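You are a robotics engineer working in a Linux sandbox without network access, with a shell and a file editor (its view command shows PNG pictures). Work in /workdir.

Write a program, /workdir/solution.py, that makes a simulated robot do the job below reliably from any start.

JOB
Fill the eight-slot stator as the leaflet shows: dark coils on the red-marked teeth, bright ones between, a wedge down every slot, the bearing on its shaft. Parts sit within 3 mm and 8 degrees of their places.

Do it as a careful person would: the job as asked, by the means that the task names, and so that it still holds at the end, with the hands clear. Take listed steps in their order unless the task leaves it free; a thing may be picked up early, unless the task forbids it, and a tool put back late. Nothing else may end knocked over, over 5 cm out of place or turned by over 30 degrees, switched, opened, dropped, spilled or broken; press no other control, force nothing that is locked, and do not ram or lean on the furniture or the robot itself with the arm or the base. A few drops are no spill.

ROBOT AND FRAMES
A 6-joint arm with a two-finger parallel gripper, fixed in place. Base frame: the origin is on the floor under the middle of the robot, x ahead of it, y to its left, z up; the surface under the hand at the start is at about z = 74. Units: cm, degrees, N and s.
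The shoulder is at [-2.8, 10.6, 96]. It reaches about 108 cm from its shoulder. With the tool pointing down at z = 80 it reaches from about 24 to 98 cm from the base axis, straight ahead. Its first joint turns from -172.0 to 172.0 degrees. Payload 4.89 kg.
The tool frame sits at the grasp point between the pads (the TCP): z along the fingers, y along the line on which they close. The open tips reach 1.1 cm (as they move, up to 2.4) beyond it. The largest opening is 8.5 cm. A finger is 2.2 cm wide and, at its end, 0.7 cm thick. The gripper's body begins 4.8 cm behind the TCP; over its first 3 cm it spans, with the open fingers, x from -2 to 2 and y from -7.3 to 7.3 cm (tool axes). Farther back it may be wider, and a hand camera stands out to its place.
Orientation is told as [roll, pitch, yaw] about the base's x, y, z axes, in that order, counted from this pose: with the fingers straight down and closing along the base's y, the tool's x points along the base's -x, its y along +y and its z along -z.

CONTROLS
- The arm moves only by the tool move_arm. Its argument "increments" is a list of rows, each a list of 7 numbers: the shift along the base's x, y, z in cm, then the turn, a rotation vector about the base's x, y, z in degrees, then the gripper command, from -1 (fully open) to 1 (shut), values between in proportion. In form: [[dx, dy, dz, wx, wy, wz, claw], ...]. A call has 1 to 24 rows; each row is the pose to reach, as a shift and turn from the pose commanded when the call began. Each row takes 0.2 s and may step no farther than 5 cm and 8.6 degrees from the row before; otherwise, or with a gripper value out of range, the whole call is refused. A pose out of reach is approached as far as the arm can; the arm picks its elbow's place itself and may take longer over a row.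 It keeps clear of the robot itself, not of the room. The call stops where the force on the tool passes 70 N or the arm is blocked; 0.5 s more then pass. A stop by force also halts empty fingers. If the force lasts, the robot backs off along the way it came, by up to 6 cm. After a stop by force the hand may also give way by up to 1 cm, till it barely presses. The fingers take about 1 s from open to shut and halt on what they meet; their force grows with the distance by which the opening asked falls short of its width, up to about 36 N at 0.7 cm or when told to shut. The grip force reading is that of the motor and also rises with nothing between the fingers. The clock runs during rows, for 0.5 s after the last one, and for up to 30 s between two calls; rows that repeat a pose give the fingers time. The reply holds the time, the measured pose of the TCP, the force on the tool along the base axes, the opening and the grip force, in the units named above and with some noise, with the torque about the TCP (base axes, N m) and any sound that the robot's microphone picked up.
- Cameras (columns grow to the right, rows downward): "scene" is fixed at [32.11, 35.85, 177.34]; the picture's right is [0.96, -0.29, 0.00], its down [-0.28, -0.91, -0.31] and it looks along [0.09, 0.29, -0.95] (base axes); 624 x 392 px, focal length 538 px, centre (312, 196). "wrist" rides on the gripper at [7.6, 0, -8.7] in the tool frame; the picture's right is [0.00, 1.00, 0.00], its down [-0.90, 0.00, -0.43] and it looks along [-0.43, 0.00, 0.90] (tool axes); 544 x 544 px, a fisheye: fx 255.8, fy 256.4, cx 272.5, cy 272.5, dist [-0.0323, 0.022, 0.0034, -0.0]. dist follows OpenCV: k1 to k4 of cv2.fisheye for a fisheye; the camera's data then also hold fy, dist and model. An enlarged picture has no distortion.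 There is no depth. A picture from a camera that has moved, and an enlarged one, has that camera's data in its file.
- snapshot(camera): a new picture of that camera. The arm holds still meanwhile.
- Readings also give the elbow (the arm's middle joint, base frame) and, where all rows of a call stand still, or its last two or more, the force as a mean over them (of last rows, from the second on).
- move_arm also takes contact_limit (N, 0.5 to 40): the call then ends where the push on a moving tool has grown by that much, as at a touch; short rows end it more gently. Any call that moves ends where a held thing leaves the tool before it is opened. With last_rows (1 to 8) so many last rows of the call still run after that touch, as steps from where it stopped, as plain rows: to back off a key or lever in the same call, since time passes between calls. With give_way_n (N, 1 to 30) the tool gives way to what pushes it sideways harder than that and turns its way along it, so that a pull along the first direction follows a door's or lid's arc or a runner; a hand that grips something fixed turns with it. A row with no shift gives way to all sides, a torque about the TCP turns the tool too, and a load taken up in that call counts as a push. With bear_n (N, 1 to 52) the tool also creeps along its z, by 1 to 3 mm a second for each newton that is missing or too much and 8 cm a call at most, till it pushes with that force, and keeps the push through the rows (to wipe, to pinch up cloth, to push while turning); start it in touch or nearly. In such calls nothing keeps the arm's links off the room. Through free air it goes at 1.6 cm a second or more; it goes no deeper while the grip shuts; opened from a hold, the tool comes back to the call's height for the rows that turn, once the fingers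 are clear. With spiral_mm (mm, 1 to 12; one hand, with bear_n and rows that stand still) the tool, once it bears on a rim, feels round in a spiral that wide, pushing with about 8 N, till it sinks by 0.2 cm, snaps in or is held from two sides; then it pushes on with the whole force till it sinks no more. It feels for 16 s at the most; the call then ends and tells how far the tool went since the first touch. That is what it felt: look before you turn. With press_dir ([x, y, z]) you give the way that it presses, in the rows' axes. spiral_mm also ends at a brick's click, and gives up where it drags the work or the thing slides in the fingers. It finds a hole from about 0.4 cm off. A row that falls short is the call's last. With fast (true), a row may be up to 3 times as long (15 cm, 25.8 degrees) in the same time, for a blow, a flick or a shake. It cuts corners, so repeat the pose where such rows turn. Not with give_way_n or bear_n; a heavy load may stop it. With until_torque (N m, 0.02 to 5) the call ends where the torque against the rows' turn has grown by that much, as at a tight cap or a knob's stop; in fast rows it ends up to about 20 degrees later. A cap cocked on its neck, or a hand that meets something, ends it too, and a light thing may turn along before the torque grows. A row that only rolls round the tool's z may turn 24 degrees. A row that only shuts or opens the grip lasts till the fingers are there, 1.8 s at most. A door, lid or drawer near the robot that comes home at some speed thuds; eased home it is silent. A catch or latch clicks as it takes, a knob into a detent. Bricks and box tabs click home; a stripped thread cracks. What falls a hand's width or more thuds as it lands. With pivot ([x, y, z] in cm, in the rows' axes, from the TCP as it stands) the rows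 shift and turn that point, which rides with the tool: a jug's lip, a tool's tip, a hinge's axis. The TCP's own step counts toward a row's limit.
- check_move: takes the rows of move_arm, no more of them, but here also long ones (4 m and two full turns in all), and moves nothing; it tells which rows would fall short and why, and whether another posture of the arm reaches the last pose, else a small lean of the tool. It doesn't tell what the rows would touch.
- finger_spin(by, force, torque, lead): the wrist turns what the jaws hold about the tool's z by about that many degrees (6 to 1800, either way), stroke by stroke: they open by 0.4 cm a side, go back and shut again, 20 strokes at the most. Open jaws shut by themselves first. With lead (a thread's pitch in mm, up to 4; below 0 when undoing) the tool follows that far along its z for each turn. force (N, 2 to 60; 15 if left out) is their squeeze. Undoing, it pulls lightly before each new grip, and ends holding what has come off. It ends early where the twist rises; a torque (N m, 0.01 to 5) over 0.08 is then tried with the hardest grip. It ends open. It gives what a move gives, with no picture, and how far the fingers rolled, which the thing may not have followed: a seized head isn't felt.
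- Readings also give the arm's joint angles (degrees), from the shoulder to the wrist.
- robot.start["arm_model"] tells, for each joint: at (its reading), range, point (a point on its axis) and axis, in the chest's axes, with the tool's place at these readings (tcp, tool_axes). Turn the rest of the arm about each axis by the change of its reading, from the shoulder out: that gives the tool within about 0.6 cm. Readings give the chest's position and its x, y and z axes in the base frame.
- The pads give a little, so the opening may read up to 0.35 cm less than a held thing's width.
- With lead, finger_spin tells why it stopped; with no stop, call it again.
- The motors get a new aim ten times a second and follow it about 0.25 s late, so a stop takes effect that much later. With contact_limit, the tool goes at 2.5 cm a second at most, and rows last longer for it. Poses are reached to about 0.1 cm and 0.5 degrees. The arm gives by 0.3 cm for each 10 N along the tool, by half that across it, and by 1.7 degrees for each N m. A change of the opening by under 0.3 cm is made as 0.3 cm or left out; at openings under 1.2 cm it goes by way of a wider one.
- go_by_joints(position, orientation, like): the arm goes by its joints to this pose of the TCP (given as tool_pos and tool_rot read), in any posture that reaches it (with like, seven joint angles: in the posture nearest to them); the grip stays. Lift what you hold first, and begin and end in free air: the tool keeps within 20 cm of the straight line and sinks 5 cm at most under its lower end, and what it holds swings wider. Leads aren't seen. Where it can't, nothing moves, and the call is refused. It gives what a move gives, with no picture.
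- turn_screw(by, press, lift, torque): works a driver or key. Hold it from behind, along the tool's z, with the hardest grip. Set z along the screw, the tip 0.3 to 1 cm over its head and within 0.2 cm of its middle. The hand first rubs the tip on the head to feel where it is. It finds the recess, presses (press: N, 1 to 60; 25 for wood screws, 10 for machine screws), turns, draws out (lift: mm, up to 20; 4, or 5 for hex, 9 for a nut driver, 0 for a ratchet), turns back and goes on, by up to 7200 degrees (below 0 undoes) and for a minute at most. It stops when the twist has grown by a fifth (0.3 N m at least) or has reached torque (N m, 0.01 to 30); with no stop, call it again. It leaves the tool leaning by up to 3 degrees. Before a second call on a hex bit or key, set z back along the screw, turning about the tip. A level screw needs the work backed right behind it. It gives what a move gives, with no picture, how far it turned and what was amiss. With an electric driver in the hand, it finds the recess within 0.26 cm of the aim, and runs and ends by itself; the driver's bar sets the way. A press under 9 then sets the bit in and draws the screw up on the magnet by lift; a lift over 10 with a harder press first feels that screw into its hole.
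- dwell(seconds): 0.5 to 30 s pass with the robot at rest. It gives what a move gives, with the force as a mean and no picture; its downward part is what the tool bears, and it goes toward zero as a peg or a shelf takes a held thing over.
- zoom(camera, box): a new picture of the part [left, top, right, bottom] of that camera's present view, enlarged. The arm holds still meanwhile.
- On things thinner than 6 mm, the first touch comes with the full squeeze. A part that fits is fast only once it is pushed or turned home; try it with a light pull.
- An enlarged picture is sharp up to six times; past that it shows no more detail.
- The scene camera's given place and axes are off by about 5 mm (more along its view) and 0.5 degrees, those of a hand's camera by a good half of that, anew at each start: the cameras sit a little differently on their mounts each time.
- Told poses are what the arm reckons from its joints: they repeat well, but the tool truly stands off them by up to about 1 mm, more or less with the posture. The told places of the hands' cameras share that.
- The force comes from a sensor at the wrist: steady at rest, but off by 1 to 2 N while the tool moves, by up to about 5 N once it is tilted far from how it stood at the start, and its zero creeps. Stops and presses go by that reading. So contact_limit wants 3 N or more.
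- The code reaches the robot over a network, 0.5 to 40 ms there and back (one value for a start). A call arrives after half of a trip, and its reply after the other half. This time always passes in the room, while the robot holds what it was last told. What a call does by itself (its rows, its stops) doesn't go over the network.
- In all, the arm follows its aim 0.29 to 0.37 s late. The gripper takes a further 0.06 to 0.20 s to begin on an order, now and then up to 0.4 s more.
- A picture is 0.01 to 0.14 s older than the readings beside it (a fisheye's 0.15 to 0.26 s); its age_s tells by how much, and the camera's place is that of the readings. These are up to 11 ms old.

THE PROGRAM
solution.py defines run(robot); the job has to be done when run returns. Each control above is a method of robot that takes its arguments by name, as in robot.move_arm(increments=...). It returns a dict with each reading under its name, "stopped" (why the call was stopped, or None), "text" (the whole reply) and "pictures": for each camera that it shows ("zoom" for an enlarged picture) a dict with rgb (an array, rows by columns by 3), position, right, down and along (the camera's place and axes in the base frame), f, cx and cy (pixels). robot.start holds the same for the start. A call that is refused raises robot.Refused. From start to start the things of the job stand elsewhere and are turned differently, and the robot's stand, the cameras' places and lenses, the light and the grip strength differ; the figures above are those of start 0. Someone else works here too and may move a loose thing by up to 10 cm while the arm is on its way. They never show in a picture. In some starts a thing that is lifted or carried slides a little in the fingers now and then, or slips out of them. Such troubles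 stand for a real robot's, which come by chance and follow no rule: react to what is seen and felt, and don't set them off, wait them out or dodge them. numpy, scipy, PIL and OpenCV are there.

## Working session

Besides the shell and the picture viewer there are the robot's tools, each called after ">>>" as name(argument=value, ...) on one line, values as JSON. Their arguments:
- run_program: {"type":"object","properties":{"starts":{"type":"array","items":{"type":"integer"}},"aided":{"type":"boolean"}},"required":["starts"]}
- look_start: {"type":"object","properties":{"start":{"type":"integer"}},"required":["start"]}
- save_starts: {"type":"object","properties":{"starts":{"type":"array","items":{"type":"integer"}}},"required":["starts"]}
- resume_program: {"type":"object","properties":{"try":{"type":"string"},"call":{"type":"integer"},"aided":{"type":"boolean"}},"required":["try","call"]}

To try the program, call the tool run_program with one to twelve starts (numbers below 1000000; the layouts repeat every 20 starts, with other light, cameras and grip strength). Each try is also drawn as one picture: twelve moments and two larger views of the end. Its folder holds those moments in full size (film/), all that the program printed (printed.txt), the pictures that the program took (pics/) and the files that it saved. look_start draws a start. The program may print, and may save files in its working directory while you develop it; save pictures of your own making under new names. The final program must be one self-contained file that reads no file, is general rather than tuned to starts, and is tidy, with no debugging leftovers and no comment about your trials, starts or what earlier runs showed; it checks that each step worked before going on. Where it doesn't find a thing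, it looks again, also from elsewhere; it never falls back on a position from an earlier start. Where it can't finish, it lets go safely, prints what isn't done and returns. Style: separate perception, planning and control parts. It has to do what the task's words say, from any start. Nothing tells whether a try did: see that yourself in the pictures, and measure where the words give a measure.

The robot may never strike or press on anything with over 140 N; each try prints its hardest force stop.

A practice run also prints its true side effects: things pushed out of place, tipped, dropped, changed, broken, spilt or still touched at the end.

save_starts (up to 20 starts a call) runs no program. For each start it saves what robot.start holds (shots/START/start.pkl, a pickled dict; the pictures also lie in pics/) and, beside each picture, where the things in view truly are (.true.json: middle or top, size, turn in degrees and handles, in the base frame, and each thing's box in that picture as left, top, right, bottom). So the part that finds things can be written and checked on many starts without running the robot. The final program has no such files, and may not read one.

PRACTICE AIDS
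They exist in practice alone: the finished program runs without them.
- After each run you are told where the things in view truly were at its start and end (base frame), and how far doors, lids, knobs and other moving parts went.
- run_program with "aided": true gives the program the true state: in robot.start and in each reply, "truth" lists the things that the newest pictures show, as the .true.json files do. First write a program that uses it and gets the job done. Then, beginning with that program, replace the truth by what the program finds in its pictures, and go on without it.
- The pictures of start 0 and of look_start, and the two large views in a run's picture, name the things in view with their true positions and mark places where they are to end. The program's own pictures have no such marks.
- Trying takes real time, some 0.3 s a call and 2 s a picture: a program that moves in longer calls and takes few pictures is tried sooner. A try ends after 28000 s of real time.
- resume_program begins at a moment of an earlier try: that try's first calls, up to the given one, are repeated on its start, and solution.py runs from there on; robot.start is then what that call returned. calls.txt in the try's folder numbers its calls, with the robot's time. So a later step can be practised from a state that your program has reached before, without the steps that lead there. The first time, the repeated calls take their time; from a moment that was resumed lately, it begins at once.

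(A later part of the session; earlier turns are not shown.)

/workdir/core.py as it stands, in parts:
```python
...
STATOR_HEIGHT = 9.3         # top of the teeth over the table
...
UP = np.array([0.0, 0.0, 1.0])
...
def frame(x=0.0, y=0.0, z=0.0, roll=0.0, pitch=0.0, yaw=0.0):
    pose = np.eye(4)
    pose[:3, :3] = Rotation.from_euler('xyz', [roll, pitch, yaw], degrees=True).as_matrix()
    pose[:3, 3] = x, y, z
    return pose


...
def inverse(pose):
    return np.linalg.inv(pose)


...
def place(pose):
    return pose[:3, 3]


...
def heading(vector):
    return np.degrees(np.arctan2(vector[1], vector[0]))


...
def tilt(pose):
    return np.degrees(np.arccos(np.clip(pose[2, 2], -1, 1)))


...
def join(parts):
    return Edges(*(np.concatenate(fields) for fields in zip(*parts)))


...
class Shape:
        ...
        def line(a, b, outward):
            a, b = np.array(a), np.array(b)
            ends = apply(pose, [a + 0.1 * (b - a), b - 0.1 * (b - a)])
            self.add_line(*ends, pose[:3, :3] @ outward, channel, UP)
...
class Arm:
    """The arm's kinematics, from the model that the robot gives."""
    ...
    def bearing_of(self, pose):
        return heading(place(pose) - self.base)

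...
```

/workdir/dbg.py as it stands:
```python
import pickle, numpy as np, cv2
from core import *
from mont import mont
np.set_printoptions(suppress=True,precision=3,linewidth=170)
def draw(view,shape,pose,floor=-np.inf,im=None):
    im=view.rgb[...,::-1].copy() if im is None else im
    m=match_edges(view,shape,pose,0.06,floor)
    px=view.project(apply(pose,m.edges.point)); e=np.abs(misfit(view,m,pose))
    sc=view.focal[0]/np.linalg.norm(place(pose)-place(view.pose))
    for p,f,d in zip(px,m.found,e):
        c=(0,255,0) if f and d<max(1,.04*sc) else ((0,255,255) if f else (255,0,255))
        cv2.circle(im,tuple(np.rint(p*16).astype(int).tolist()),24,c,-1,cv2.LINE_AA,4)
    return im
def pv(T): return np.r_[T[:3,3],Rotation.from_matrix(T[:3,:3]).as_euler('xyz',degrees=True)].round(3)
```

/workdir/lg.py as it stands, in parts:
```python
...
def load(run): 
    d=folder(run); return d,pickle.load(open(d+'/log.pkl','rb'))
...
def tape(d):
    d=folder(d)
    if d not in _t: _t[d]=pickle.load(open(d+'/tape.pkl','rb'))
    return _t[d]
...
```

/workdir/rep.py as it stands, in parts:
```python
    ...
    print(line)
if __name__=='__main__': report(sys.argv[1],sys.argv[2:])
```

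>>> run_program(starts=[1,3,9,16,13], aided=true)

```text
start 1: the program ran to its end; ended at 2769 s after 1436 calls; force stops 0; side effects: none; picture: runs/021_start1/film.png
truly, at the start (base frame, cm): dark running coil middle [13.1, 88.0, 77.4], turned 45.0 degrees; broad bamboo wedge middle [46.3, 54.8, 76.8], turned 45.0 degrees; bright starting coil middle [18.0, 93.0, 77.4], turned 45.0 degrees; broad bamboo wedge middle [49.9, 51.3, 76.8], turned 45.0 degrees; dark running coil middle [21.6, 89.4, 77.4], turned 45.0 degrees; broad bamboo wedge middle [53.4, 47.7, 76.8], turned 45.0 degrees; bright starting coil middle [16.6, 84.5, 77.4], turned 45.0 degrees; broad bamboo wedge middle [56.9, 44.2, 76.8], turned 45.0 degrees; dark running coil middle [20.2, 81.0, 77.4], turned 45.0 degrees; broad bamboo wedge middle [51.3, 59.8, 76.8], turned 45.0 degrees; bright starting coil middle [25.1, 85.9, 77.4], turned 45.0 degrees; broad bamboo wedge middle [54.8, 56.2, 76.8], turned 45.0 degrees; dark running coil middle [28.6, 82.4, 77.4], turned 45.0 degrees; broad bamboo wedge middle [58.3, 52.7, 76.8], turned 45.0 degrees; bright starting coil middle [23.7, 77.4, 77.4], turned 45.0 degrees; broad bamboo wedge middle [61.9, 49.1, 76.8], turned 45.0 degrees
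truly, at the end (base frame, cm): 
FAILED a wedge would not go to its place 1331
The stator is filled.
real 3312 [(37, 'lost'), (84, 'held'), (144, 'lost'), (226, 'lost'), (357, 'lost'), (421, 'lost'), (529, 'lost'), (657, 'lost'), (687, 'lost'), (727, 'held')]

start 3: the program ran to its end; ended at 3791 s after 2197 calls; force stops 0; side effects: none; picture: runs/021_start3/film.png
truly, at the start (base frame, cm): dark running coil middle [9.5, 77.4, 77.4], turned 45.0 degrees; broad bamboo wedge middle [42.8, 44.2, 76.8], turned 45.0 degrees; bright starting coil middle [14.5, 82.4, 77.4], turned 45.0 degrees; broad bamboo wedge middle [46.3, 40.7, 76.8], turned 45.0 degrees; dark running coil middle [18.0, 78.8, 77.4], turned 45.0 degrees; broad bamboo wedge middle [49.9, 37.1, 76.8], turned 45.0 degrees; bright starting coil middle [13.1, 73.9, 77.4], turned 45.0 degrees; broad bamboo wedge middle [53.4, 33.6, 76.8], turned 45.0 degrees; dark running coil middle [16.6, 70.4, 77.4], turned 45.0 degrees; broad bamboo wedge middle [47.7, 49.1, 76.8], turned 45.0 degrees; bright starting coil middle [21.6, 75.3, 77.4], turned 45.0 degrees; broad bamboo wedge middle [51.3, 45.6, 76.8], turned 45.0 degrees; dark running coil middle [25.1, 71.8, 77.4], turned 45.0 degrees; broad bamboo wedge middle [54.8, 42.1, 76.8], turned 45.0 degrees; bright starting coil middle [20.2, 66.8, 77.4], turned 45.0 degrees; broad bamboo wedge middle [58.3, 38.5, 76.8], turned 45.0 degrees
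truly, at the end (base frame, cm): dark running coil middle [29.5, 59.5, 82.1], turned -44.0 degrees; broad bamboo wedge middle [37.6, 54.6, 82.8], turned -22.0 degrees; bright starting coil middle [32.6, 52.4, 82.1], turned -89.0 degrees; dark running coil middle [35.5, 53.7, 82.1], turned -44.0 degrees; broad bamboo wedge middle [34.5, 61.7, 82.8], turned 68.0 degrees; bright starting coil middle [36.7, 56.6, 82.1], turned 1.0 degrees; broad bamboo wedge middle [37.5, 58.8, 82.8], turned 23.0 degrees; dark running coil middle [35.5, 59.6, 82.1], turned 46.0 degrees; broad bamboo wedge middle [27.5, 54.4, 82.8], turned 23.0 degrees; bright starting coil middle [28.3, 56.5, 82.1], turned 1.0 degrees; dark running coil middle [29.6, 53.6, 82.1], turned 46.0 degrees; broad bamboo wedge middle [30.4, 61.6, 82.8], turned 114.0 degrees; bright starting coil middle [32.6, 60.8, 82.1], turned -89.0 degrees; broad bamboo wedge middle [30.6, 51.6, 82.8], turned 68.0 degrees; stator ball bearing middle [32.5, 56.6, 85.0], turned 78.0 degrees; eight-slot stator middle [32.5, 56.6, 83.4], turned -44.0 degrees
FAILED a wedge would not go to its place 2085
The stator is filled.
real 4563 [(40, 'lost'), (146, 'lost'), (288, 'lost'), (351, 'lost'), (370, 'lost'), (390, 'lost'), (515, 'lost'), (579, 'lost'), (662, 'lost'), (815, 'lost')]

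start 9: the program ran to its end; ended at 4246 s after 2140 calls; force stops 0; side effects: none; picture: runs/021_start9/film.png
truly, at the start (base frame, cm): dark running coil middle [56.5, 48.0, 77.4], turned 0.0 degrees; broad bamboo wedge middle [56.5, 1.0, 76.8], turned 0.0 degrees; bright starting coil middle [63.5, 48.0, 77.4], turned 0.0 degrees; broad bamboo wedge middle [56.5, -4.0, 76.8], turned 0.0 degrees; dark running coil middle [63.5, 43.0, 77.4], turned 0.0 degrees; broad bamboo wedge middle [56.5, -9.0, 76.8], turned 0.0 degrees; bright starting coil middle [56.5, 43.0, 77.4], turned 0.0 degrees; broad bamboo wedge middle [56.5, -14.0, 76.8], turned 0.0 degrees; dark running coil middle [56.5, 38.0, 77.4], turned 0.0 degrees; broad bamboo wedge middle [63.5, 1.0, 76.8], turned 0.0 degrees; bright starting coil middle [63.5, 38.0, 77.4], turned 0.0 degrees; broad bamboo wedge middle [63.5, -4.0, 76.8], turned 0.0 degrees; dark running coil middle [63.5, 33.0, 77.4], turned 0.0 degrees; broad bamboo wedge middle [63.5, -9.0, 76.8], turned 0.0 degrees; bright starting coil middle [56.5, 33.0, 77.4], turned 0.0 degrees; broad bamboo wedge middle [63.5, -14.0, 76.8], turned 0.0 degrees
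truly, at the end (base frame, cm): 
FAILED a wedge would not go to its place 2095
The stator is filled.
real 5246 [(85, 'lost'), (201, 'lost'), (308, 'lost'), (373, 'lost'), (393, 'lost'), (552, 'lost'), (585, 'gone'), (627, 'gone'), (696, 'lost'), (719, 'held')]

start 16: the program ran to its end; ended at 5236 s after 2475 calls; force stops 0; side effects: none; picture: runs/021_start16/film.png
truly, at the start (base frame, cm): dark running coil middle [56.5, 48.0, 77.4], turned 0.0 degrees; broad bamboo wedge middle [56.5, 1.0, 76.8], turned 0.0 degrees; bright starting coil middle [63.5, 48.0, 77.4], turned 0.0 degrees; broad bamboo wedge middle [56.5, -4.0, 76.8], turned 0.0 degrees; dark running coil middle [63.5, 43.0, 77.4], turned 0.0 degrees; broad bamboo wedge middle [56.5, -9.0, 76.8], turned 0.0 degrees; bright starting coil middle [56.5, 43.0, 77.4], turned 0.0 degrees; broad bamboo wedge middle [56.5, -14.0, 76.8], turned 0.0 degrees; dark running coil middle [56.5, 38.0, 77.4], turned 0.0 degrees; broad bamboo wedge middle [63.5, 1.0, 76.8], turned 0.0 degrees; bright starting coil middle [63.5, 38.0, 77.4], turned 0.0 degrees; broad bamboo wedge middle [63.5, -4.0, 76.8], turned 0.0 degrees; dark running coil middle [63.5, 33.0, 77.4], turned 0.0 degrees; broad bamboo wedge middle [63.5, -9.0, 76.8], turned 0.0 degrees; bright starting coil middle [56.5, 33.0, 77.4], turned 0.0 degrees; broad bamboo wedge middle [63.5, -14.0, 76.8], turned 0.0 degrees
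truly, at the end (base frame, cm): dark running coil middle [53.7, 16.9, 82.1], turned 1.0 degrees; broad bamboo wedge middle [42.5, 11.9, 74.1], turned -74.0 degrees; bright starting coil middle [55.0, 20.0, 82.1], turned -44.0 degrees; broad bamboo wedge middle [63.0, 19.2, 82.8], turned 24.0 degrees; dark running coil middle [57.9, 21.2, 82.1], turned -90.0 degrees; broad bamboo wedge middle [68.2, 4.4, 74.8], turned 0.0 degrees; bright starting coil middle [65.5, 11.8, 76.2], turned -39.0 degrees; broad bamboo wedge middle [61.0, 11.4, 75.6], turned -89.0 degrees; dark running coil middle [58.0, 12.8, 82.1], turned -89.0 degrees; broad bamboo wedge middle [63.0, 15.0, 82.8], turned -21.0 degrees; bright starting coil middle [61.0, 14.0, 82.1], turned -44.0 degrees; broad bamboo wedge middle [72.8, 9.6, 74.1], turned -80.0 degrees; dark running coil middle [62.2, 17.0, 82.1], turned 1.0 degrees; broad bamboo wedge middle [67.4, -10.3, 75.3], turned -178.0 degrees; bright starting coil middle [60.9, 20.2, 82.1], turned 46.0 degrees; broad bamboo wedge middle [60.1, 22.1, 82.8], turned 68.0 degrees
FAILED a bright coil would not go to its place 641
FAILED a wedge would not go to its place 2359
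The stator is filled.
real 6361 [(37, 'lost'), (82, 'lost'), (259, 'gone'), (354, 'lost'), (417, 'lost'), (452, 'lost'), (698, 'lost'), (722, 'held'), (761, 'lost'), (803, 'gone')]

start 13: the program ran to its end; ended at 1325 s after 806 calls; force stops 0; side effects: none; picture: runs/021_start13/film.png
truly, at the start (base frame, cm): dark running coil middle [16.6, 91.6, 77.4], turned 45.0 degrees; broad bamboo wedge middle [49.9, 58.3, 76.8], turned 45.0 degrees; bright starting coil middle [21.6, 96.5, 77.4], turned 45.0 degrees; broad bamboo wedge middle [53.4, 54.8, 76.8], turned 45.0 degrees; dark running coil middle [25.1, 93.0, 77.4], turned 45.0 degrees; broad bamboo wedge middle [56.9, 51.3, 76.8], turned 45.0 degrees; bright starting coil middle [20.2, 88.0, 77.4], turned 45.0 degrees; broad bamboo wedge middle [60.5, 47.7, 76.8], turned 45.0 degrees; dark running coil middle [23.7, 84.5, 77.4], turned 45.0 degrees; broad bamboo wedge middle [54.8, 63.3, 76.8], turned 45.0 degrees; bright starting coil middle [28.6, 89.4, 77.4], turned 45.0 degrees; broad bamboo wedge middle [58.3, 59.7, 76.8], turned 45.0 degrees; dark running coil middle [32.2, 85.9, 77.4], turned 45.0 degrees; broad bamboo wedge middle [61.9, 56.2, 76.8], turned 45.0 degrees; bright starting coil middle [27.2, 81.0, 77.4], turned 45.0 degrees; broad bamboo wedge middle [65.4, 52.7, 76.8], turned 45.0 degrees
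truly, at the end (base frame, cm): dark running coil middle [36.8, 73.9, 82.1], turned -47.0 degrees; broad bamboo wedge middle [49.9, 58.3, 76.8], turned 45.0 degrees; bright starting coil middle [39.4, 66.6, 82.1], turned 88.0 degrees; broad bamboo wedge middle [53.4, 54.8, 76.8], turned 45.0 degrees; dark running coil middle [42.4, 67.6, 82.1], turned 133.0 degrees; broad bamboo wedge middle [42.0, 75.6, 84.6], turned 63.0 degrees; bright starting coil middle [43.8, 70.6, 82.1], turned -2.0 degrees; broad bamboo wedge middle [60.5, 47.7, 76.8], turned 45.0 degrees; dark running coil middle [42.6, 73.7, 82.1], turned 43.0 degrees; broad bamboo wedge middle [54.8, 63.3, 76.8], turned 45.0 degrees; bright starting coil middle [35.4, 71.0, 82.1], turned 178.0 degrees; broad bamboo wedge middle [58.3, 59.7, 76.8], turned 45.0 degrees; dark running coil middle [36.5, 67.9, 82.1], turned 43.0 degrees; broad bamboo wedge middle [61.9, 56.2, 76.8], turned 45.0 degrees; bright starting coil middle [39.8, 75.0, 82.1], turned 88.0 degrees; broad bamboo wedge middle [65.4, 52.7, 76.8], turned 45.0 degrees
FAILED the wedge on slot 1 does not go home 740
The stator is filled.
real 1383 [(187, 'lost'), (212, 'lost'), (234, 'held'), (347, 'lost'), (379, 'held'), (411, 'held'), (455, 'lost'), (475, 'lost'), (495, 'lost'), (517, 'held')]
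```

```bash
cd /workdir && cat > rep2.py <<'EOF'
from lg import *
def report(run,kinds='we',first=0,last=9999):
    d,L=load(run); S=[e for e in L if e['tag']=='stator'][-1]['pose']; arm=Arm(tape(run)[0][2]); o=arm.bearing_of(S)
    B=inverse(frame(*(place(S)-STATOR_HEIGHT*UP),yaw=o+(heading(S[:,0])-o+45)%90-45)); line=''; on=False
    def at(p): q=B@p; return '(%.1f %.1f %.1f up%s)'%(*place(q),''.join(str(min(9,int(abs(x)*10))) for x in q[2,:3]))
    for e in L:
        t=e['tag']
        if t=='examine': on=e['kind'][:2] in kinds and first<=e['call']<=last
        if not on: continue
        if t=='examine':
            line+=f"\n{e['call']} {e['kind'][:2]}"
            if e['found']:
                p=e['found'][0][0]; tr=[np.linalg.norm(np.array(x['centre'])-place(p)) for x in e['truth'] if x['name'].split()[-1]==e['kind'].split()[-1]]
                line+=f"{at(p)} {e['found'][0][1]:.2f} e{min(tr+[9]):.1f}"
            else: line+=' NONE'
        elif t=='plan': line+=' NOPLAN' if not e['plan'] else f" >{(e['plan'][3] or 'tab').replace(' ','')} a{e['plan'][1]} l{tilt(e['plan'][0]):.0f}/{tilt(e['plan'][4]):.0f}"
        elif t=='grip': line+=f" g{e['reply']['finger_gap']}" if e['ok'] else f" MISS{e['left']:.1f}"
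        elif t=='held' and e['slid']: line+=' slid'
        elif t=='enter': line+=f" in{e['out']:.1f}"
        elif t=='felt': line+=f" f{e['out']:.1f}"
        elif t=='down': line+=f" dn{e['left']:.1f}"
        elif t=='search': line+=f" s{len(e['hints'])}"
        elif t in('forced','lost','gone','room','astray','FAILED'): line+=f" {t.upper()}"+(str(e['call']) if t=='lost' else '')
    out=[]
    for l in line.split('\n'):
        if ' 1.00 ' in l and 'up009' in l and l.count('in')==1 and l.count(' f')==1 and 'LOST' not in l: out.append('.')
        else: out.append('\n'+l.replace(' FORCED',' F'))
    print(''.join(out))
if __name__=='__main__': report(sys.argv[1],sys.argv[2],*map(int,sys.argv[3:]))
EOF
python3 rep2.py 021_start1 webe; python3 rep2.py 021_start13 webe
```

```text
.
642 we(-1.6 -20.9 2.7 up009) 1.00 e0.3 >slot8 a1 l0/0 g0.27 F LOST657 f0.1
680 we(-1.6 -30.9 2.8 up009) 1.00 e0.2 >slot2 a1 l0/0 g0.27 F LOST687 s3
696 we(15.6 -3.4 0.2 up090) 0.91 e0.2
700 we(15.6 -3.4 0.2 up090) 0.92 e0.1 >tab a0 l0/0 g3.83 dn0.6
719 we(-15.9 -6.0 0.1 up090) 0.87 e0.3 >slot7 a0 l54/41 g3.83 slid in2.6 slid dn0.6
751 we(-15.8 -6.3 1.6 up009) 0.97 e0.3 >slot2 a1 l0/0 g0.27 in1.5 f0.1.
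843 we(5.4 -25.9 2.6 up009) 1.00 e0.4 >slot5 a1 l0/0 g0.27 F LOST851 s1
860 we(-8.9 -20.2 0.2 up091) 0.88 e0.1
864 we(-8.9 -20.3 0.1 up090) 0.79 e0.2 >slot5 a0 l46/44 g3.83 in1.8 in1.8 in1.8 in2.1 in1.8 f0.1
970 we(5.4 -31.0 2.7 up009) 1.00 e0.3 >slot4 a1 l0/0 g0.27 F LOST977 s1
986 we(-8.3 -22.2 0.1 up090) 0.91 e0.2
990 we(-8.4 -22.2 0.1 up090) 0.85 e0.2 >slot4 a0 l30/60 g3.83 slid in1.4 f-0.1 s4
1048 we(-9.5 0.0 0.1 up090) 0.95 e0.2
1052 we(-9.6 0.0 0.2 up090) 0.92 e0.1 >slot4 a0 l30/60 g3.83 in2.1 slid in1.3 f-0.0 s4
1121 we(-5.3 10.0 1.9 up009) 0.99 e9.0
1125 we(-5.3 10.0 1.6 up009) 0.99 e9.0 NOPLAN
1129 we(5.4 -21.0 2.8 up009) 0.99 e9.0 >slot4 a1 l0/0 g0.27 in1.6 f0.1.
1219 we(-5.3 10.0 1.7 up009) 0.99 e9.0 NOPLAN ROOM
1223 we(-5.3 10.0 1.6 up009) 0.98 e9.0 NOPLAN ROOM
1227 we(-5.2 10.0 1.6 up009) 1.00 e9.0 NOPLAN ROOM
1231 we(-5.3 10.0 1.7 up009) 0.99 e9.0 NOPLAN ROOM
1235 we(-5.3 10.0 1.6 up009) 0.99 e9.0 NOPLAN ROOM
1239 we(-5.3 10.0 1.7 up009) 0.99 e9.0 NOPLAN ROOM
1243 we(-5.2 10.0 1.4 up009) 0.99 e9.0 NOPLAN ROOM
1247 we(-5.3 10.0 1.6 up009) 1.00 e9.0 NOPLAN ROOM
1251 we(-5.3 10.0 1.7 up009) 1.00 e9.0 NOPLAN ROOM
1255 we(-5.2 10.0 1.7 up009) 1.00 e9.0 NOPLAN ROOM
1259 we(-5.3 10.0 1.6 up009) 0.99 e9.0 NOPLAN ROOM
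1263 we(-5.3 10.0 1.6 up009) 1.00 e9.0 NOPLAN ROOM
1267 we(-5.3 10.0 1.7 up009) 1.00 e9.0 NOPLAN ROOM
1271 we(-5.3 10.0 1.6 up009) 1.00 e9.0 NOPLAN ROOM
1275 we(-5.3 10.0 1.8 up009) 0.99 e9.0 NOPLAN ROOM
1279 we(-5.2 10.0 1.6 up009) 0.99 e9.0 NOPLAN ROOM
1283 we(-5.3 10.0 1.7 up009) 0.99 e9.0 NOPLAN ROOM
1287 we(-5.3 10.0 1.7 up009) 0.95 e9.0 NOPLAN ROOM
1291 we(-5.3 10.0 1.7 up009) 1.00 e9.0 NOPLAN ROOM
1295 we(-5.3 10.0 1.5 up009) 0.99 e9.0 NOPLAN ROOM
1299 we(-5.3 10.0 1.7 up009) 1.00 e9.0 NOPLAN ROOM
1303 we(-5.3 10.0 1.7 up009) 1.00 e9.0 NOPLAN ROOM
1307 we(-5.3 10.0 1.7 up009) 1.00 e9.0 NOPLAN ROOM
1311 we(-5.3 10.0 1.7 up009) 1.00 e9.0 NOPLAN ROOM
1315 we(-5.3 10.0 1.6 up009) 1.00 e9.0 NOPLAN ROOM
1319 we(-5.3 10.0 1.6 up009) 1.00 e9.0 NOPLAN ROOM
1323 we(-5.3 10.0 1.7 up009) 0.99 e9.0 NOPLAN ROOM
1327 we(-5.3 10.0 1.7 up009) 0.99 e9.0 NOPLAN ROOM
1331 we(-5.3 10.0 1.7 up009) 1.00 e9.0 NOPLAN ROOM FAILED
1335 be(14.9 -12.5 1.6 up009) 0.99 e9.0 >theshaft a1 l1/4 g3.48 F LOST1342 s1
1351 be(14.8 -12.6 1.7 up009) 1.00 e9.0
1355 be(14.8 -12.6 1.7 up009) 1.00 e9.0 >theshaft a1 l0/2 g3.48 F LOST1362 s0 s1
1383 be(16.7 -8.6 1.3 up148) 1.00 e9.0
1387 be(16.8 -8.5 1.2 up148) 1.00 e9.0 NOPLAN
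1391 be(16.7 -8.6 1.3 up148) 1.00 e9.0 NOPLAN ROOM
1395 be(16.7 -8.6 1.3 up058) 1.00 e9.0 >theshaft a1 l20/12 g3.35 in-0.1


634 we(-1.0 -26.2 2.7 up009) 0.83 e0.2 >slot1 a1 l0/0 g0.28 F LOST640 s1
649 we(-0.9 -26.0 3.1 up309) 0.83 e0.2
653 we(-1.0 -26.1 3.2 up309) 0.94 e0.1 >slot1 a1 l16/7 g0.32 in1.8 f1.8 f1.7 f1.7 f1.6 FAILED
745 be(15.2 -12.3 1.6 up009) 1.00 e9.0 >theshaft a1 l1/0 g3.31 F LOST752 s1
761 be(10.4 -8.3 0.4 up009) 1.00 e9.0
765 be(10.3 -8.3 0.5 up009) 1.00 e9.0 >theshaft a1 l0/2 g3.31 in-0.1
```

```bash
cd /workdir && for s in 3 9 16; do echo "== $s"; python3 rep2.py 021_start$s webe | awk '{k=$0; sub(/^[0-9]+ /,"",k); if ($0 ~ /NOPLAN/) {n++; if (n>3) next}; print}' | cut -c1-150; done
```

```text
== 3


655 we(-1.5 -21.0 2.7 up009) 1.00 e0.1 >slot1 a1 l0/0 g0.28 F LOST662 s6
671 we(5.7 -6.5 0.2 up091) 0.81 e0.2
675 we(5.7 -6.6 0.3 up091) 0.76 e0.2 >slot2 a0 l30/53 g3.84 in1.9 in2.0 in2.0 in2.0 in1.9 in2.1 in2.1 dn0.4
780 we(5.7 -6.6 0.3 up091) 0.78 e0.2 >slot2 a0 l30/53 g3.84 in2.0 in2.0 LOST815 s2
824 we(-2.7 5.4 1.6 up019) 1.00 e0.2
828 we(-1.5 -25.9 2.8 up009) 0.99 e0.2 >slot1 a1 l0/0 g0.28 F LOST834 s2
843 we(-1.5 -26.0 3.2 up409) 0.91 e0.2
847 we(-1.4 -26.0 3.1 up309) 0.95 e0.1 >slot1 a1 l16/7 g0.28 in0.8 f-0.0
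892 we(-1.5 -15.9 2.6 up009) 0.99 e0.2 >slot8 a1 l0/1 g0.28 F LOST899 s5
908 we(6.2 -9.7 0.2 up090) 0.74 e0.2
912 we(6.3 -9.7 0.1 up090) 0.74 e0.1 >tab a2 l8/8 g3.21 LOST921 s1
930 we(-11.7 -2.6 0.0 up090) 0.94 e0.1
934 we(-11.7 -2.6 0.0 up090) 0.94 e0.1 >tab a0 l8/8 g3.84 dn0.5
954 we(-16.0 -5.7 0.2 up091) 0.88 e0.2 >slot7 a0 l54/42 g3.84 slid in1.9 in2.0 LOST993 s2
1002 we(5.5 -16.0 2.8 up009) 1.00 e0.1
1006 we(17.9 -11.5 -0.4 up009) 1.00 e9.0 s3
1014 we(12.0 16.4 0.3 up091) 0.84 e0.2
1018 we(12.0 16.4 0.2 up091) 0.86 e0.2 >tab a0 l0/7 g3.84 LOST1025 s1
1035 we(-17.1 -6.1 0.2 up090) 0.93 e0.1
1039 we(-17.1 -6.1 0.1 up090) 0.92 e0.1 >tab a0 l0/1 g3.84 dn0.6
1059 we(-16.0 -5.7 0.1 up090) 0.89 e0.2 >slot7 a0 l54/42 g3.84 slid in1.5 f-0.0
1107 we(-1.5 -30.9 2.8 up009) 1.00 e0.2 >slot8 a1 l0/0 g0.28 F LOST1126 f-0.0
1150 we(-2.7 5.4 1.6 up019) 1.00 e0.2 NOPLAN
1154 we(5.5 -21.0 2.7 up009) 1.00 e0.2 >slot2 a1 l0/0 g0.28 F LOST1161 s3
1171 we(11.2 2.4 0.2 up091) 0.87 e0.2
1175 we(11.3 2.4 0.1 up091) 0.89 e0.1 >tab a0 l8/2 g3.84 LOST1186 s2
1196 we(-15.4 -5.7 0.1 up090) 0.80 e0.1
1200 we(-15.4 -5.7 0.1 up090) 0.87 e0.1 >slot2 a0 l30/60 g3.84 in2.1 LOST1221 s4
1238 we(16.0 6.1 0.1 up090) 0.88 e0.2
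1242 we(16.0 6.1 0.1 up090) 0.83 e0.2 >tab a2 l1/0 g3.21 dn0.5
1261 we(-16.0 -5.8 0.1 up090) 0.87 e0.1 >slot2 a0 l30/60 g3.84 in2.0 in2.0 in2.0 in2.1 in2.0 in2.1 in2.1 dn0.5
1370 we(-16.1 -5.7 0.1 up090) 0.85 e0.1 >slot2 a0 l30/60 g3.84 in2.1 in2.1 in2.0 in2.0 in2.1 in2.0 in1.9 dn0.5
1479 we(-16.1 -5.7 0.0 up090) 0.85 e0.1 >slot2 a0 l30/60 g3.84 in2.0 in2.0 in2.1 in2.0 in2.1 in2.1 in1.9 dn0.5
1586 we(-16.1 -5.7 0.0 up090) 0.88 e0.1 >slot2 a0 l30/60 g3.84 in2.1 in2.1 in2.1 in2.1 in2.1 in2.1 in2.1 dn0.5
1689 we(-16.1 -5.7 0.0 up090) 0.88 e0.2 >slot2 a0 l30/60 g3.84 in2.1 in2.1 in2.1 in2.1 in2.0 in2.1 in2.0 dn0.5
1798 we(-16.1 -5.7 0.1 up090) 0.85 e0.1 >slot2 a0 l30/60 g3.84 LOST1807 s1
1816 we(-9.9 7.8 0.1 up090) 0.87 e0.1
1820 we(-9.9 7.8 0.1 up090) 0.89 e0.1 >tab a0 l0/0 g3.84 dn0.5
1841 we(-15.9 -5.8 0.0 up090) 0.89 e0.1 >slot2 a0 l38/52 g3.84 LOST1850 s3
1859 we(2.9 6.6 1.8 up901) 0.97 e0.1
1863 we(2.9 6.6 1.8 up901) 0.95 e0.1 NOPLAN..
1959 we(5.5 -31.0 2.7 up009) 1.00 e0.1 >slot5 a1 l0/0 g0.28 F LOST1966 s2
1975 we(5.6 -30.9 2.7 up019) 0.98 e0.1
1979 we(5.6 -30.9 2.7 up019) 0.90 e0.2 >slot5 a1 l11/2 g0.32 in1.4 f-0.0
2025 we(2.9 6.6 1.9 up901) 0.96 e0.1 NOPLAN ROOM
2089 be(12.5 -13.1 1.8 up009) 1.00 e9.0 >theshaft a1 l1/2 g3.49 F LOST2095 s1
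2104 be(12.6 -13.0 1.7 up009) 1.00 e9.0
2108 be(12.6 -13.0 1.7 up009) 1.00 e9.0 >theshaft a1 l1/2 g3.49 F LOST2114 s1
2123 be(12.6 -13.1 1.7 up009) 1.00 e9.0
2127 be(12.6 -13.1 1.7 up009) 1.00 e9.0 >theshaft a1 l1/2 g3.49 F LOST2133 s1
2142 be(12.5 -12.6 1.7 up009) 1.00 e9.0
2146 be(12.5 -12.6 1.7 up009) 1.00 e9.0 >theshaft a1 l1/2 g3.44 LOST2152 s1
2161 be(12.5 -12.6 1.6 up009) 1.00 e9.0.
== 9


545 we(-1.4 -16.0 2.7 up009) 1.00 e0.1 >slot1 a1 l0/0 g0.29 F LOST552 s4
561 we NONE
565 we NONE
569 we NONE s4
577 we NONE
581 we(13.1 -13.5 1.0 up076) 0.65 e8.2
585 we(13.5 -11.2 -0.1 up176) 0.83 e9.0 GONE s3
607 we(6.2 -15.1 2.5 up735) 0.53 e1.2
611 we(17.9 -11.3 -0.3 up009) 1.00 e9.0
615 we NONE s2
623 we(12.4 -13.9 1.3 up840) 0.55 e7.3
627 we(12.7 -13.9 0.1 up048) 0.63 e8.0 GONE
645 we(-1.6 -20.9 2.8 up009) 0.93 e0.1 >slot1 a1 l3/0 g0.29 in1.4 f0.1
689 we(-1.5 -26.0 2.8 up009) 0.94 e0.1 >slot8 a1 l4/1 g0.29 F LOST696 s2
705 we(12.3 -14.7 1.3 up090) 0.86 e0.1
709 we(12.3 -14.7 1.3 up090) 0.81 e0.1 >slot2 a0 l38/52 g3.83 slid in1.9 in1.9 in1.9 in2.1 in1.9 in1.9 in2.1 slid dn0.9
824 we(-16.1 -5.1 0.1 up090) 0.83 e0.1 >slot7 a0 l54/36 g3.83 in1.9 in1.9 in1.9 in1.9 in1.5 f0.1
932 we(-1.5 -31.0 2.8 up009) 1.00 e0.0 >slot8 a1 l0/0 g0.29 F LOST939 s4
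948 we(6.1 -9.8 0.1 up090) 0.86 e0.1
952 we(6.1 -9.8 0.1 up090) 0.85 e0.1 >tab a2 l16/19 MISS0.1.
1011 we(5.5 -21.0 2.9 up009) 0.99 e0.1 >slot2 a1 l0/0 g0.29 slid dn0.7.
1078 we(5.5 -26.0 2.8 up009) 1.00 e0.1 >slot4 a1 l0/0 g0.29 F LOST1085 s2
1102 we(-13.5 -6.4 1.5 up009) 0.91 e9.0
1106 we(-13.5 -6.4 1.5 up009) 0.93 e9.0 NOPLAN
1110 we(5.6 -31.0 2.8 up009) 1.00 e9.0 >slot4 a1 l0/0 g0.29 in2.0 in1.4 f0.1
1169 we(16.7 -10.2 0.0 up518) 0.61 e9.0 GONE s2
1191 we(7.6 -10.3 0.2 up090) 0.90 e9.0
1195 we(7.6 -10.3 0.1 up090) 0.85 e9.0 GONE s4
1217 we(5.1 -1.9 8.7 up009) 1.00 e9.0
1221 we(16.1 -10.5 -0.2 up058) 1.00 e9.0
1225 we(15.7 -9.8 1.9 up805) 0.50 e9.0 s4
1233 we(6.5 14.8 1.6 up090) 0.43 e9.0
1237 we(15.8 -14.2 0.3 up076) 0.53 e9.0
1241 we NONE s3
1249 we(2.9 -28.5 2.4 up090) 0.92 e9.0
1253 we(3.0 -28.5 2.4 up090) 0.93 e9.0 >slot5 a0 l54/36 g3.83 slid in2.1 in2.1 in2.1 in2.1 in1.9 in2.1 in2.0 dn0.6
1379 we(-24.4 -2.8 0.0 up090) 0.89 e9.0 >slot3 a0 l38/51 MISS0.1
1391 we NONE GONE s1
1414 we(-31.9 1.8 0.0 up090) 0.97 e9.0
1418 we(-31.9 1.8 -0.0 up090) 0.97 e9.0 >tab a0 l16/16 g3.83 dn0.6
1435 we(-24.8 -1.5 0.1 up090) 0.88 e9.0 >slot3 a0 l38/52 g3.83 slid in1.6 f-0.0 s3
1493 we(4.9 10.1 0.1 up090) 0.86 e9.0
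1497 we(4.9 10.0 0.0 up090) 0.83 e9.0 >tab a0 l16/16 g3.83 dn0.6
1514 we(-24.8 -1.5 -0.0 up090) 0.93 e9.0 >slot3 a0 l38/52 g3.83 slid in1.7 f-0.0 s2
1570 we NONE
1574 we(2.1 5.0 8.8 up009) 0.92 e9.0 s5
1582 we(5.8 -2.1 8.8 up049) 0.93 e9.0
1586 we NONE
1590 we(16.6 -13.8 0.5 up382) 0.74 e9.0
1594 we(17.9 -13.6 -0.4 up009) 0.69 e9.0 GONE s2
1616 we(18.5 -11.0 -0.4 up039) 0.83 e9.0
1620 we NONE s4
1628 we(4.4 -3.0 10.7 up646) 0.62 e9.0
1632 we(5.1 -1.9 8.7 up009) 0.99 e9.0 GONE s3
1654 we(16.5 -11.0 0.1 up673) 0.71 e9.0
1658 we(2.5 -5.2 8.7 up910) 0.83 e9.0
1662 we NONE s2
1670 we(-3.6 14.6 1.7 up840) 0.58 e9.0
1674 we(-2.6 14.8 0.9 up076) 0.54 e9.0 GONE
1693 we(-3.1 -32.4 0.5 up930) 0.66 e9.0 GONE s1
1715 we(-3.2 -32.5 0.7 up039) 0.75 e9.0 s5
1723 we(6.5 14.9 1.5 up090) 0.40 e9.0 ASTRAY
1729 we NONE
1733 we NONE s1
1741 we(16.3 -9.7 -0.7 up901) 0.79 e9.0 s4
1750 we NONE
1754 we NONE
1758 we NONE s3
1767 we NONE
1771 we(-4.2 -15.7 2.7 up428) 0.50 e9.0
1775 we NONE s6
1784 we(-0.4 5.8 2.3 up912) 0.77 e9.0
1788 we(-0.4 5.9 1.8 up901) 1.00 e9.0 NOPLAN
1792 we(-0.4 5.9 1.8 up901) 1.00 e9.0 NOPLAN ROOM
1796 we(7.5 -10.3 0.1 up090) 0.84 e9.0 >tab a2 l8/8 g3.17 dn0.6
1813 we(-24.8 -1.3 0.1 up090) 0.90 e9.0 >slot3 a0 l38/51 g3.83 slid in2.0 in2.0 slid in1.4 f-0.0 s3
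1898 we(-5.6 10.1 0.1 up090) 0.91 e9.0
1902 we(-5.6 10.1 0.2 up090) 0.83 e9.0 >slot3 a0 l30/60 g3.83 in2.1 in2.0 in2.1 in2.0 in2.1 in2.1 in2.1 dn0.6
2011 we(-24.9 -1.2 -0.0 up090) 0.88 e9.0 >slot5 a0 l54/36 g3.83 in1.6 f0.1
2099 be(9.2 -6.0 0.5 up009) 1.00 e9.0 >theshaft a1 l0/2 g3.44 in-0.1
== 16

.
691 we(-1.7 -15.9 2.8 up009) 0.93 e0.1 >slot8 a1 l0/0 g0.29 F LOST698 s2
707 we(7.5 -9.1 0.0 up090) 0.86 e0.2
711 we(7.4 -9.2 0.2 up090) 0.77 e0.1 >tab a2 l0/0 g3.2 slid dn0.2
732 we(-15.8 -4.9 -0.0 up090) 0.87 e0.2 >tab a0 l4/4 MISS0.1
744 we(-1.7 -30.9 2.5 up009) 0.83 e0.3 >slot8 a1 l0/0 g0.29 F LOST761 s2
778 we NONE
782 we NONE s3
791 we(5.1 2.2 8.8 up009) 0.97 e0.1
795 we NONE
799 we(-2.9 15.1 2.1 up076) 0.57 e9.0
803 we(-3.1 14.6 1.3 up841) 0.52 e9.0 GONE s1
825 we(-3.8 14.8 2.3 up039) 0.50 e9.0 s3
833 we(-3.6 14.7 2.3 up840) 0.54 e9.0
837 we(6.4 14.7 2.0 up090) 0.46 e9.0
842 we NONE s3
851 we(13.8 -9.7 -0.5 up009) 0.65 e9.0
855 we(16.0 -11.4 1.2 up465) 0.58 e9.0
859 we(17.3 -11.1 -0.8 up238) 0.91 e9.0 GONE s2
881 we(17.6 -11.4 -0.1 up009) 1.00 e9.0
885 we(16.1 -10.3 0.9 up815) 0.53 e9.0 s2
893 we(6.4 14.7 2.0 up090) 0.40 e9.0
897 we(4.9 2.6 10.4 up248) 0.68 e1.6
901 we(5.6 2.3 9.1 up832) 1.00 e0.6 GONE s3
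923 we(17.6 -11.2 0.1 up910) 0.67 e9.0
927 we NONE
931 we NONE s3
939 we(-3.6 14.7 2.3 up840) 0.51 e9.0
943 we NONE
947 we(4.9 2.8 10.5 up148) 0.77 e1.8
951 we(5.7 2.9 8.3 up833) 0.95 e1.2 NOPLAN
955 we(5.5 2.0 9.4 up844) 0.76 e0.8 GONE
973 we(-1.7 -25.9 2.7 up009) 0.87 e0.2 >slot8 a1 l0/0 g0.29 F LOST980 s1
989 we(1.4 -28.5 2.3 up090) 0.89 e0.1
993 we(1.3 -28.5 2.4 up090) 0.86 e0.1 >slot2 a0 l30/60 g3.83 in2.0 in1.9 dn0.6
1039 we(-16.8 -18.4 0.2 up090) 0.92 e0.1 >slot2 a0 l38/49 g3.8 LOST1046 s2
1055 we(-13.3 3.6 0.1 up090) 0.84 e0.1
1059 we(-13.2 3.6 0.1 up090) 0.82 e0.1 >slot2 a0 l24/62 g3.83 in2.0 in2.0 dn0.8
1104 we(-16.9 -18.2 0.2 up090) 0.81 e0.1 >slot2 a0 l30/59 g3.83 in2.0 in2.1 in2.1 in2.1 in2.2 in2.1 in2.1 dn0.6
1213 we(-16.9 -18.3 0.1 up090) 0.86 e0.1 >slot2 a0 l30/60 g3.83 in2.1 in2.0 in2.1 in2.0 in2.1 in2.1 in2.0 dn0.6
1317 we(-16.9 -18.3 0.1 up090) 0.85 e0.1 >slot2 a0 l30/60 g3.83 in2.1 in2.0 in2.1 in2.0 slid in1.4 f-0.1 s3
1422 we(-7.6 9.6 0.1 up090) 0.93 e0.1
1426 we(-7.6 9.6 0.2 up090) 0.88 e0.1 >slot2 a0 l30/60 g3.83 in2.1 in2.1 in2.1 in2.1 in2.1 in2.1 in2.1 dn0.6
1534 we(-17.0 -18.2 0.1 up090) 0.83 e0.1 >slot2 a0 l30/60 g3.83 in2.0 in1.9 in1.9 slid in1.2 f-0.1 s2
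1631 we(10.5 5.9 0.2 up090) 0.85 e0.0
1635 we(10.5 5.9 0.2 up090) 0.85 e0.0 >tab a2 l0/0 g3.2 dn0.6
1652 we(-17.0 -18.3 -0.0 up090) 0.89 e0.2 >slot2 a0 l30/60 g3.83 in2.2 in2.1 in2.1 in2.1 in2.0 in2.0 in2.0 dn0.6
1757 we(-17.0 -18.4 0.2 up090) 0.87 e0.1 >slot2 a0 l38/50 MISS0.0
1770 we(5.4 -21.0 2.7 up009) 1.00 e0.2 >slot8 a1 l0/0 g0.29 F LOST1777 s3
1786 we(14.8 -7.4 0.1 up090) 0.87 e0.1
1790 we(14.7 -7.5 0.2 up090) 0.82 e0.1 >slot2 a0 l30/57 MISS0.4.
1846 we(5.3 -26.0 2.8 up009) 1.00 e0.1 >slot2 a1 l0/0 g0.29 F LOST1853 s2
1862 we(5.6 -14.5 0.5 up920) 0.58 e9.0
1866 we NONE s2
1874 we(5.2 -2.1 8.9 up921) 0.86 e0.3
1878 we(6.5 14.7 1.7 up266) 0.60 e9.0
1882 we(8.3 15.0 0.6 up932) 0.71 e9.0 GONE s3
1904 we(3.9 0.7 1.8 up239) 0.53 e6.4
1908 we(6.5 14.7 1.9 up090) 0.46 e9.0
1912 we(-3.7 14.7 2.4 up930) 0.60 e9.0 s5
1920 we(4.9 -2.1 10.5 up940) 0.64 e1.6
1924 we(4.9 -2.0 9.0 up009) 0.98 e0.2 GONE
1942 we(-2.7 15.0 1.3 up076) 0.59 e9.0 >slot2 a0 l46/3 MISS0.3
1953 we(-3.6 -14.5 1.0 up930) 0.51 e9.0 GONE
1971 we(5.2 -31.0 2.8 up009) 1.00 e0.1 >slot2 a1 l0/0 g0.29 F LOST1978 s1
1987 we(9.2 -27.3 1.3 up670) 0.99 e0.2
1991 we(9.2 -27.3 1.3 up670) 1.00 e0.1 NOPLAN
1995 we(-3.0 32.5 0.6 up930) 0.54 e9.0 GONE
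2013 we(4.7 -32.5 1.3 up309) 0.77 e2.5 GONE s1
2036 we(-3.0 -32.0 0.5 up067) 0.51 e8.4 s4
2044 we(5.1 2.2 8.8 up009) 0.98 e0.1
2048 we(4.9 -2.0 8.9 up009) 0.99 e0.1
2052 we(7.5 -4.8 1.7 up744) 0.54 e4.6 s4
2060 we(5.0 -30.8 3.0 up219) 1.00 e0.2
2064 we(4.8 -30.9 3.1 up209) 0.77 e0.2 >slot2 a1 l8/9 g0.32 in1.0 f0.0
2109 we(-18.3 -19.1 0.1 up090) 0.81 e0.1 >tab a0 l1/2 g3.83 dn0.7
2126 we(-16.8 -18.3 0.1 up090) 0.84 e0.1 >slot7 a0 l30/60 g3.83 slid in1.5 f-0.1 s4
2182 we(10.0 -12.6 0.7 up290) 0.83 e0.2
2186 we(10.0 -12.6 0.8 up290) 0.81 e0.2 >tab a2 l16/2 MISS2.0
2195 we(-14.7 -4.8 0.1 up090) 0.89 e0.1 >slot7 a0 l30/60 g3.83 in2.1 slid in1.4 f-0.4 s4
2265 we(-2.4 -13.2 2.4 up090) 0.94 e0.1
2269 we(-2.4 -13.2 2.5 up090) 0.95 e0.1 >tab a0 l0/0 g3.83 dn0.6
2287 we(-16.3 -5.0 -0.0 up090) 0.89 e0.3 >tab a0 l2/3 MISS0.1 ROOM
2300 we(-2.7 14.7 1.2 up076) 0.54 e9.0 GONE s1
2322 we NONE s4
2331 we NONE
2335 we(18.0 -11.0 -0.4 up921) 1.00 e4.8
2339 we(-2.9 15.0 1.8 up077) 0.67 e9.0
2343 we(-3.0 15.0 1.2 up058) 0.56 e9.0 >slot7 a0 l30/5 MISS0.3 ROOM
2355 we(10.0 -12.6 0.7 up290) 0.83 e0.2 >tab a2 l16/2 MISS2.1 ROOM FAILED
2363 be(-0.7 -8.8 0.4 up009) 1.00 e9.0 >theshaft a1 l8/9 g3.31 F LOST2370 s1
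2379 be(-1.1 -9.2 0.4 up009) 1.00 e9.0
2383 be(-1.1 -9.2 0.4 up009) 1.00 e9.0 >theshaft a1 l8/12 g3.31 F LOST2390 s1
2399 be(-3.9 -9.1 0.4 up009) 1.00 e9.0
2403 be(-3.9 -9.1 0.4 up009) 0.88 e9.0 >theshaft a1 l2/5 g3.31 F LOST2410 s1
2419 be(-3.8 -8.7 0.4 up009) 1.00 e9.0
2423 be(-3.8 -8.6 0.4 up009) 1.00 e9.0 >theshaft a1 l8/8 g3.44 in3.6 in-0.1
```

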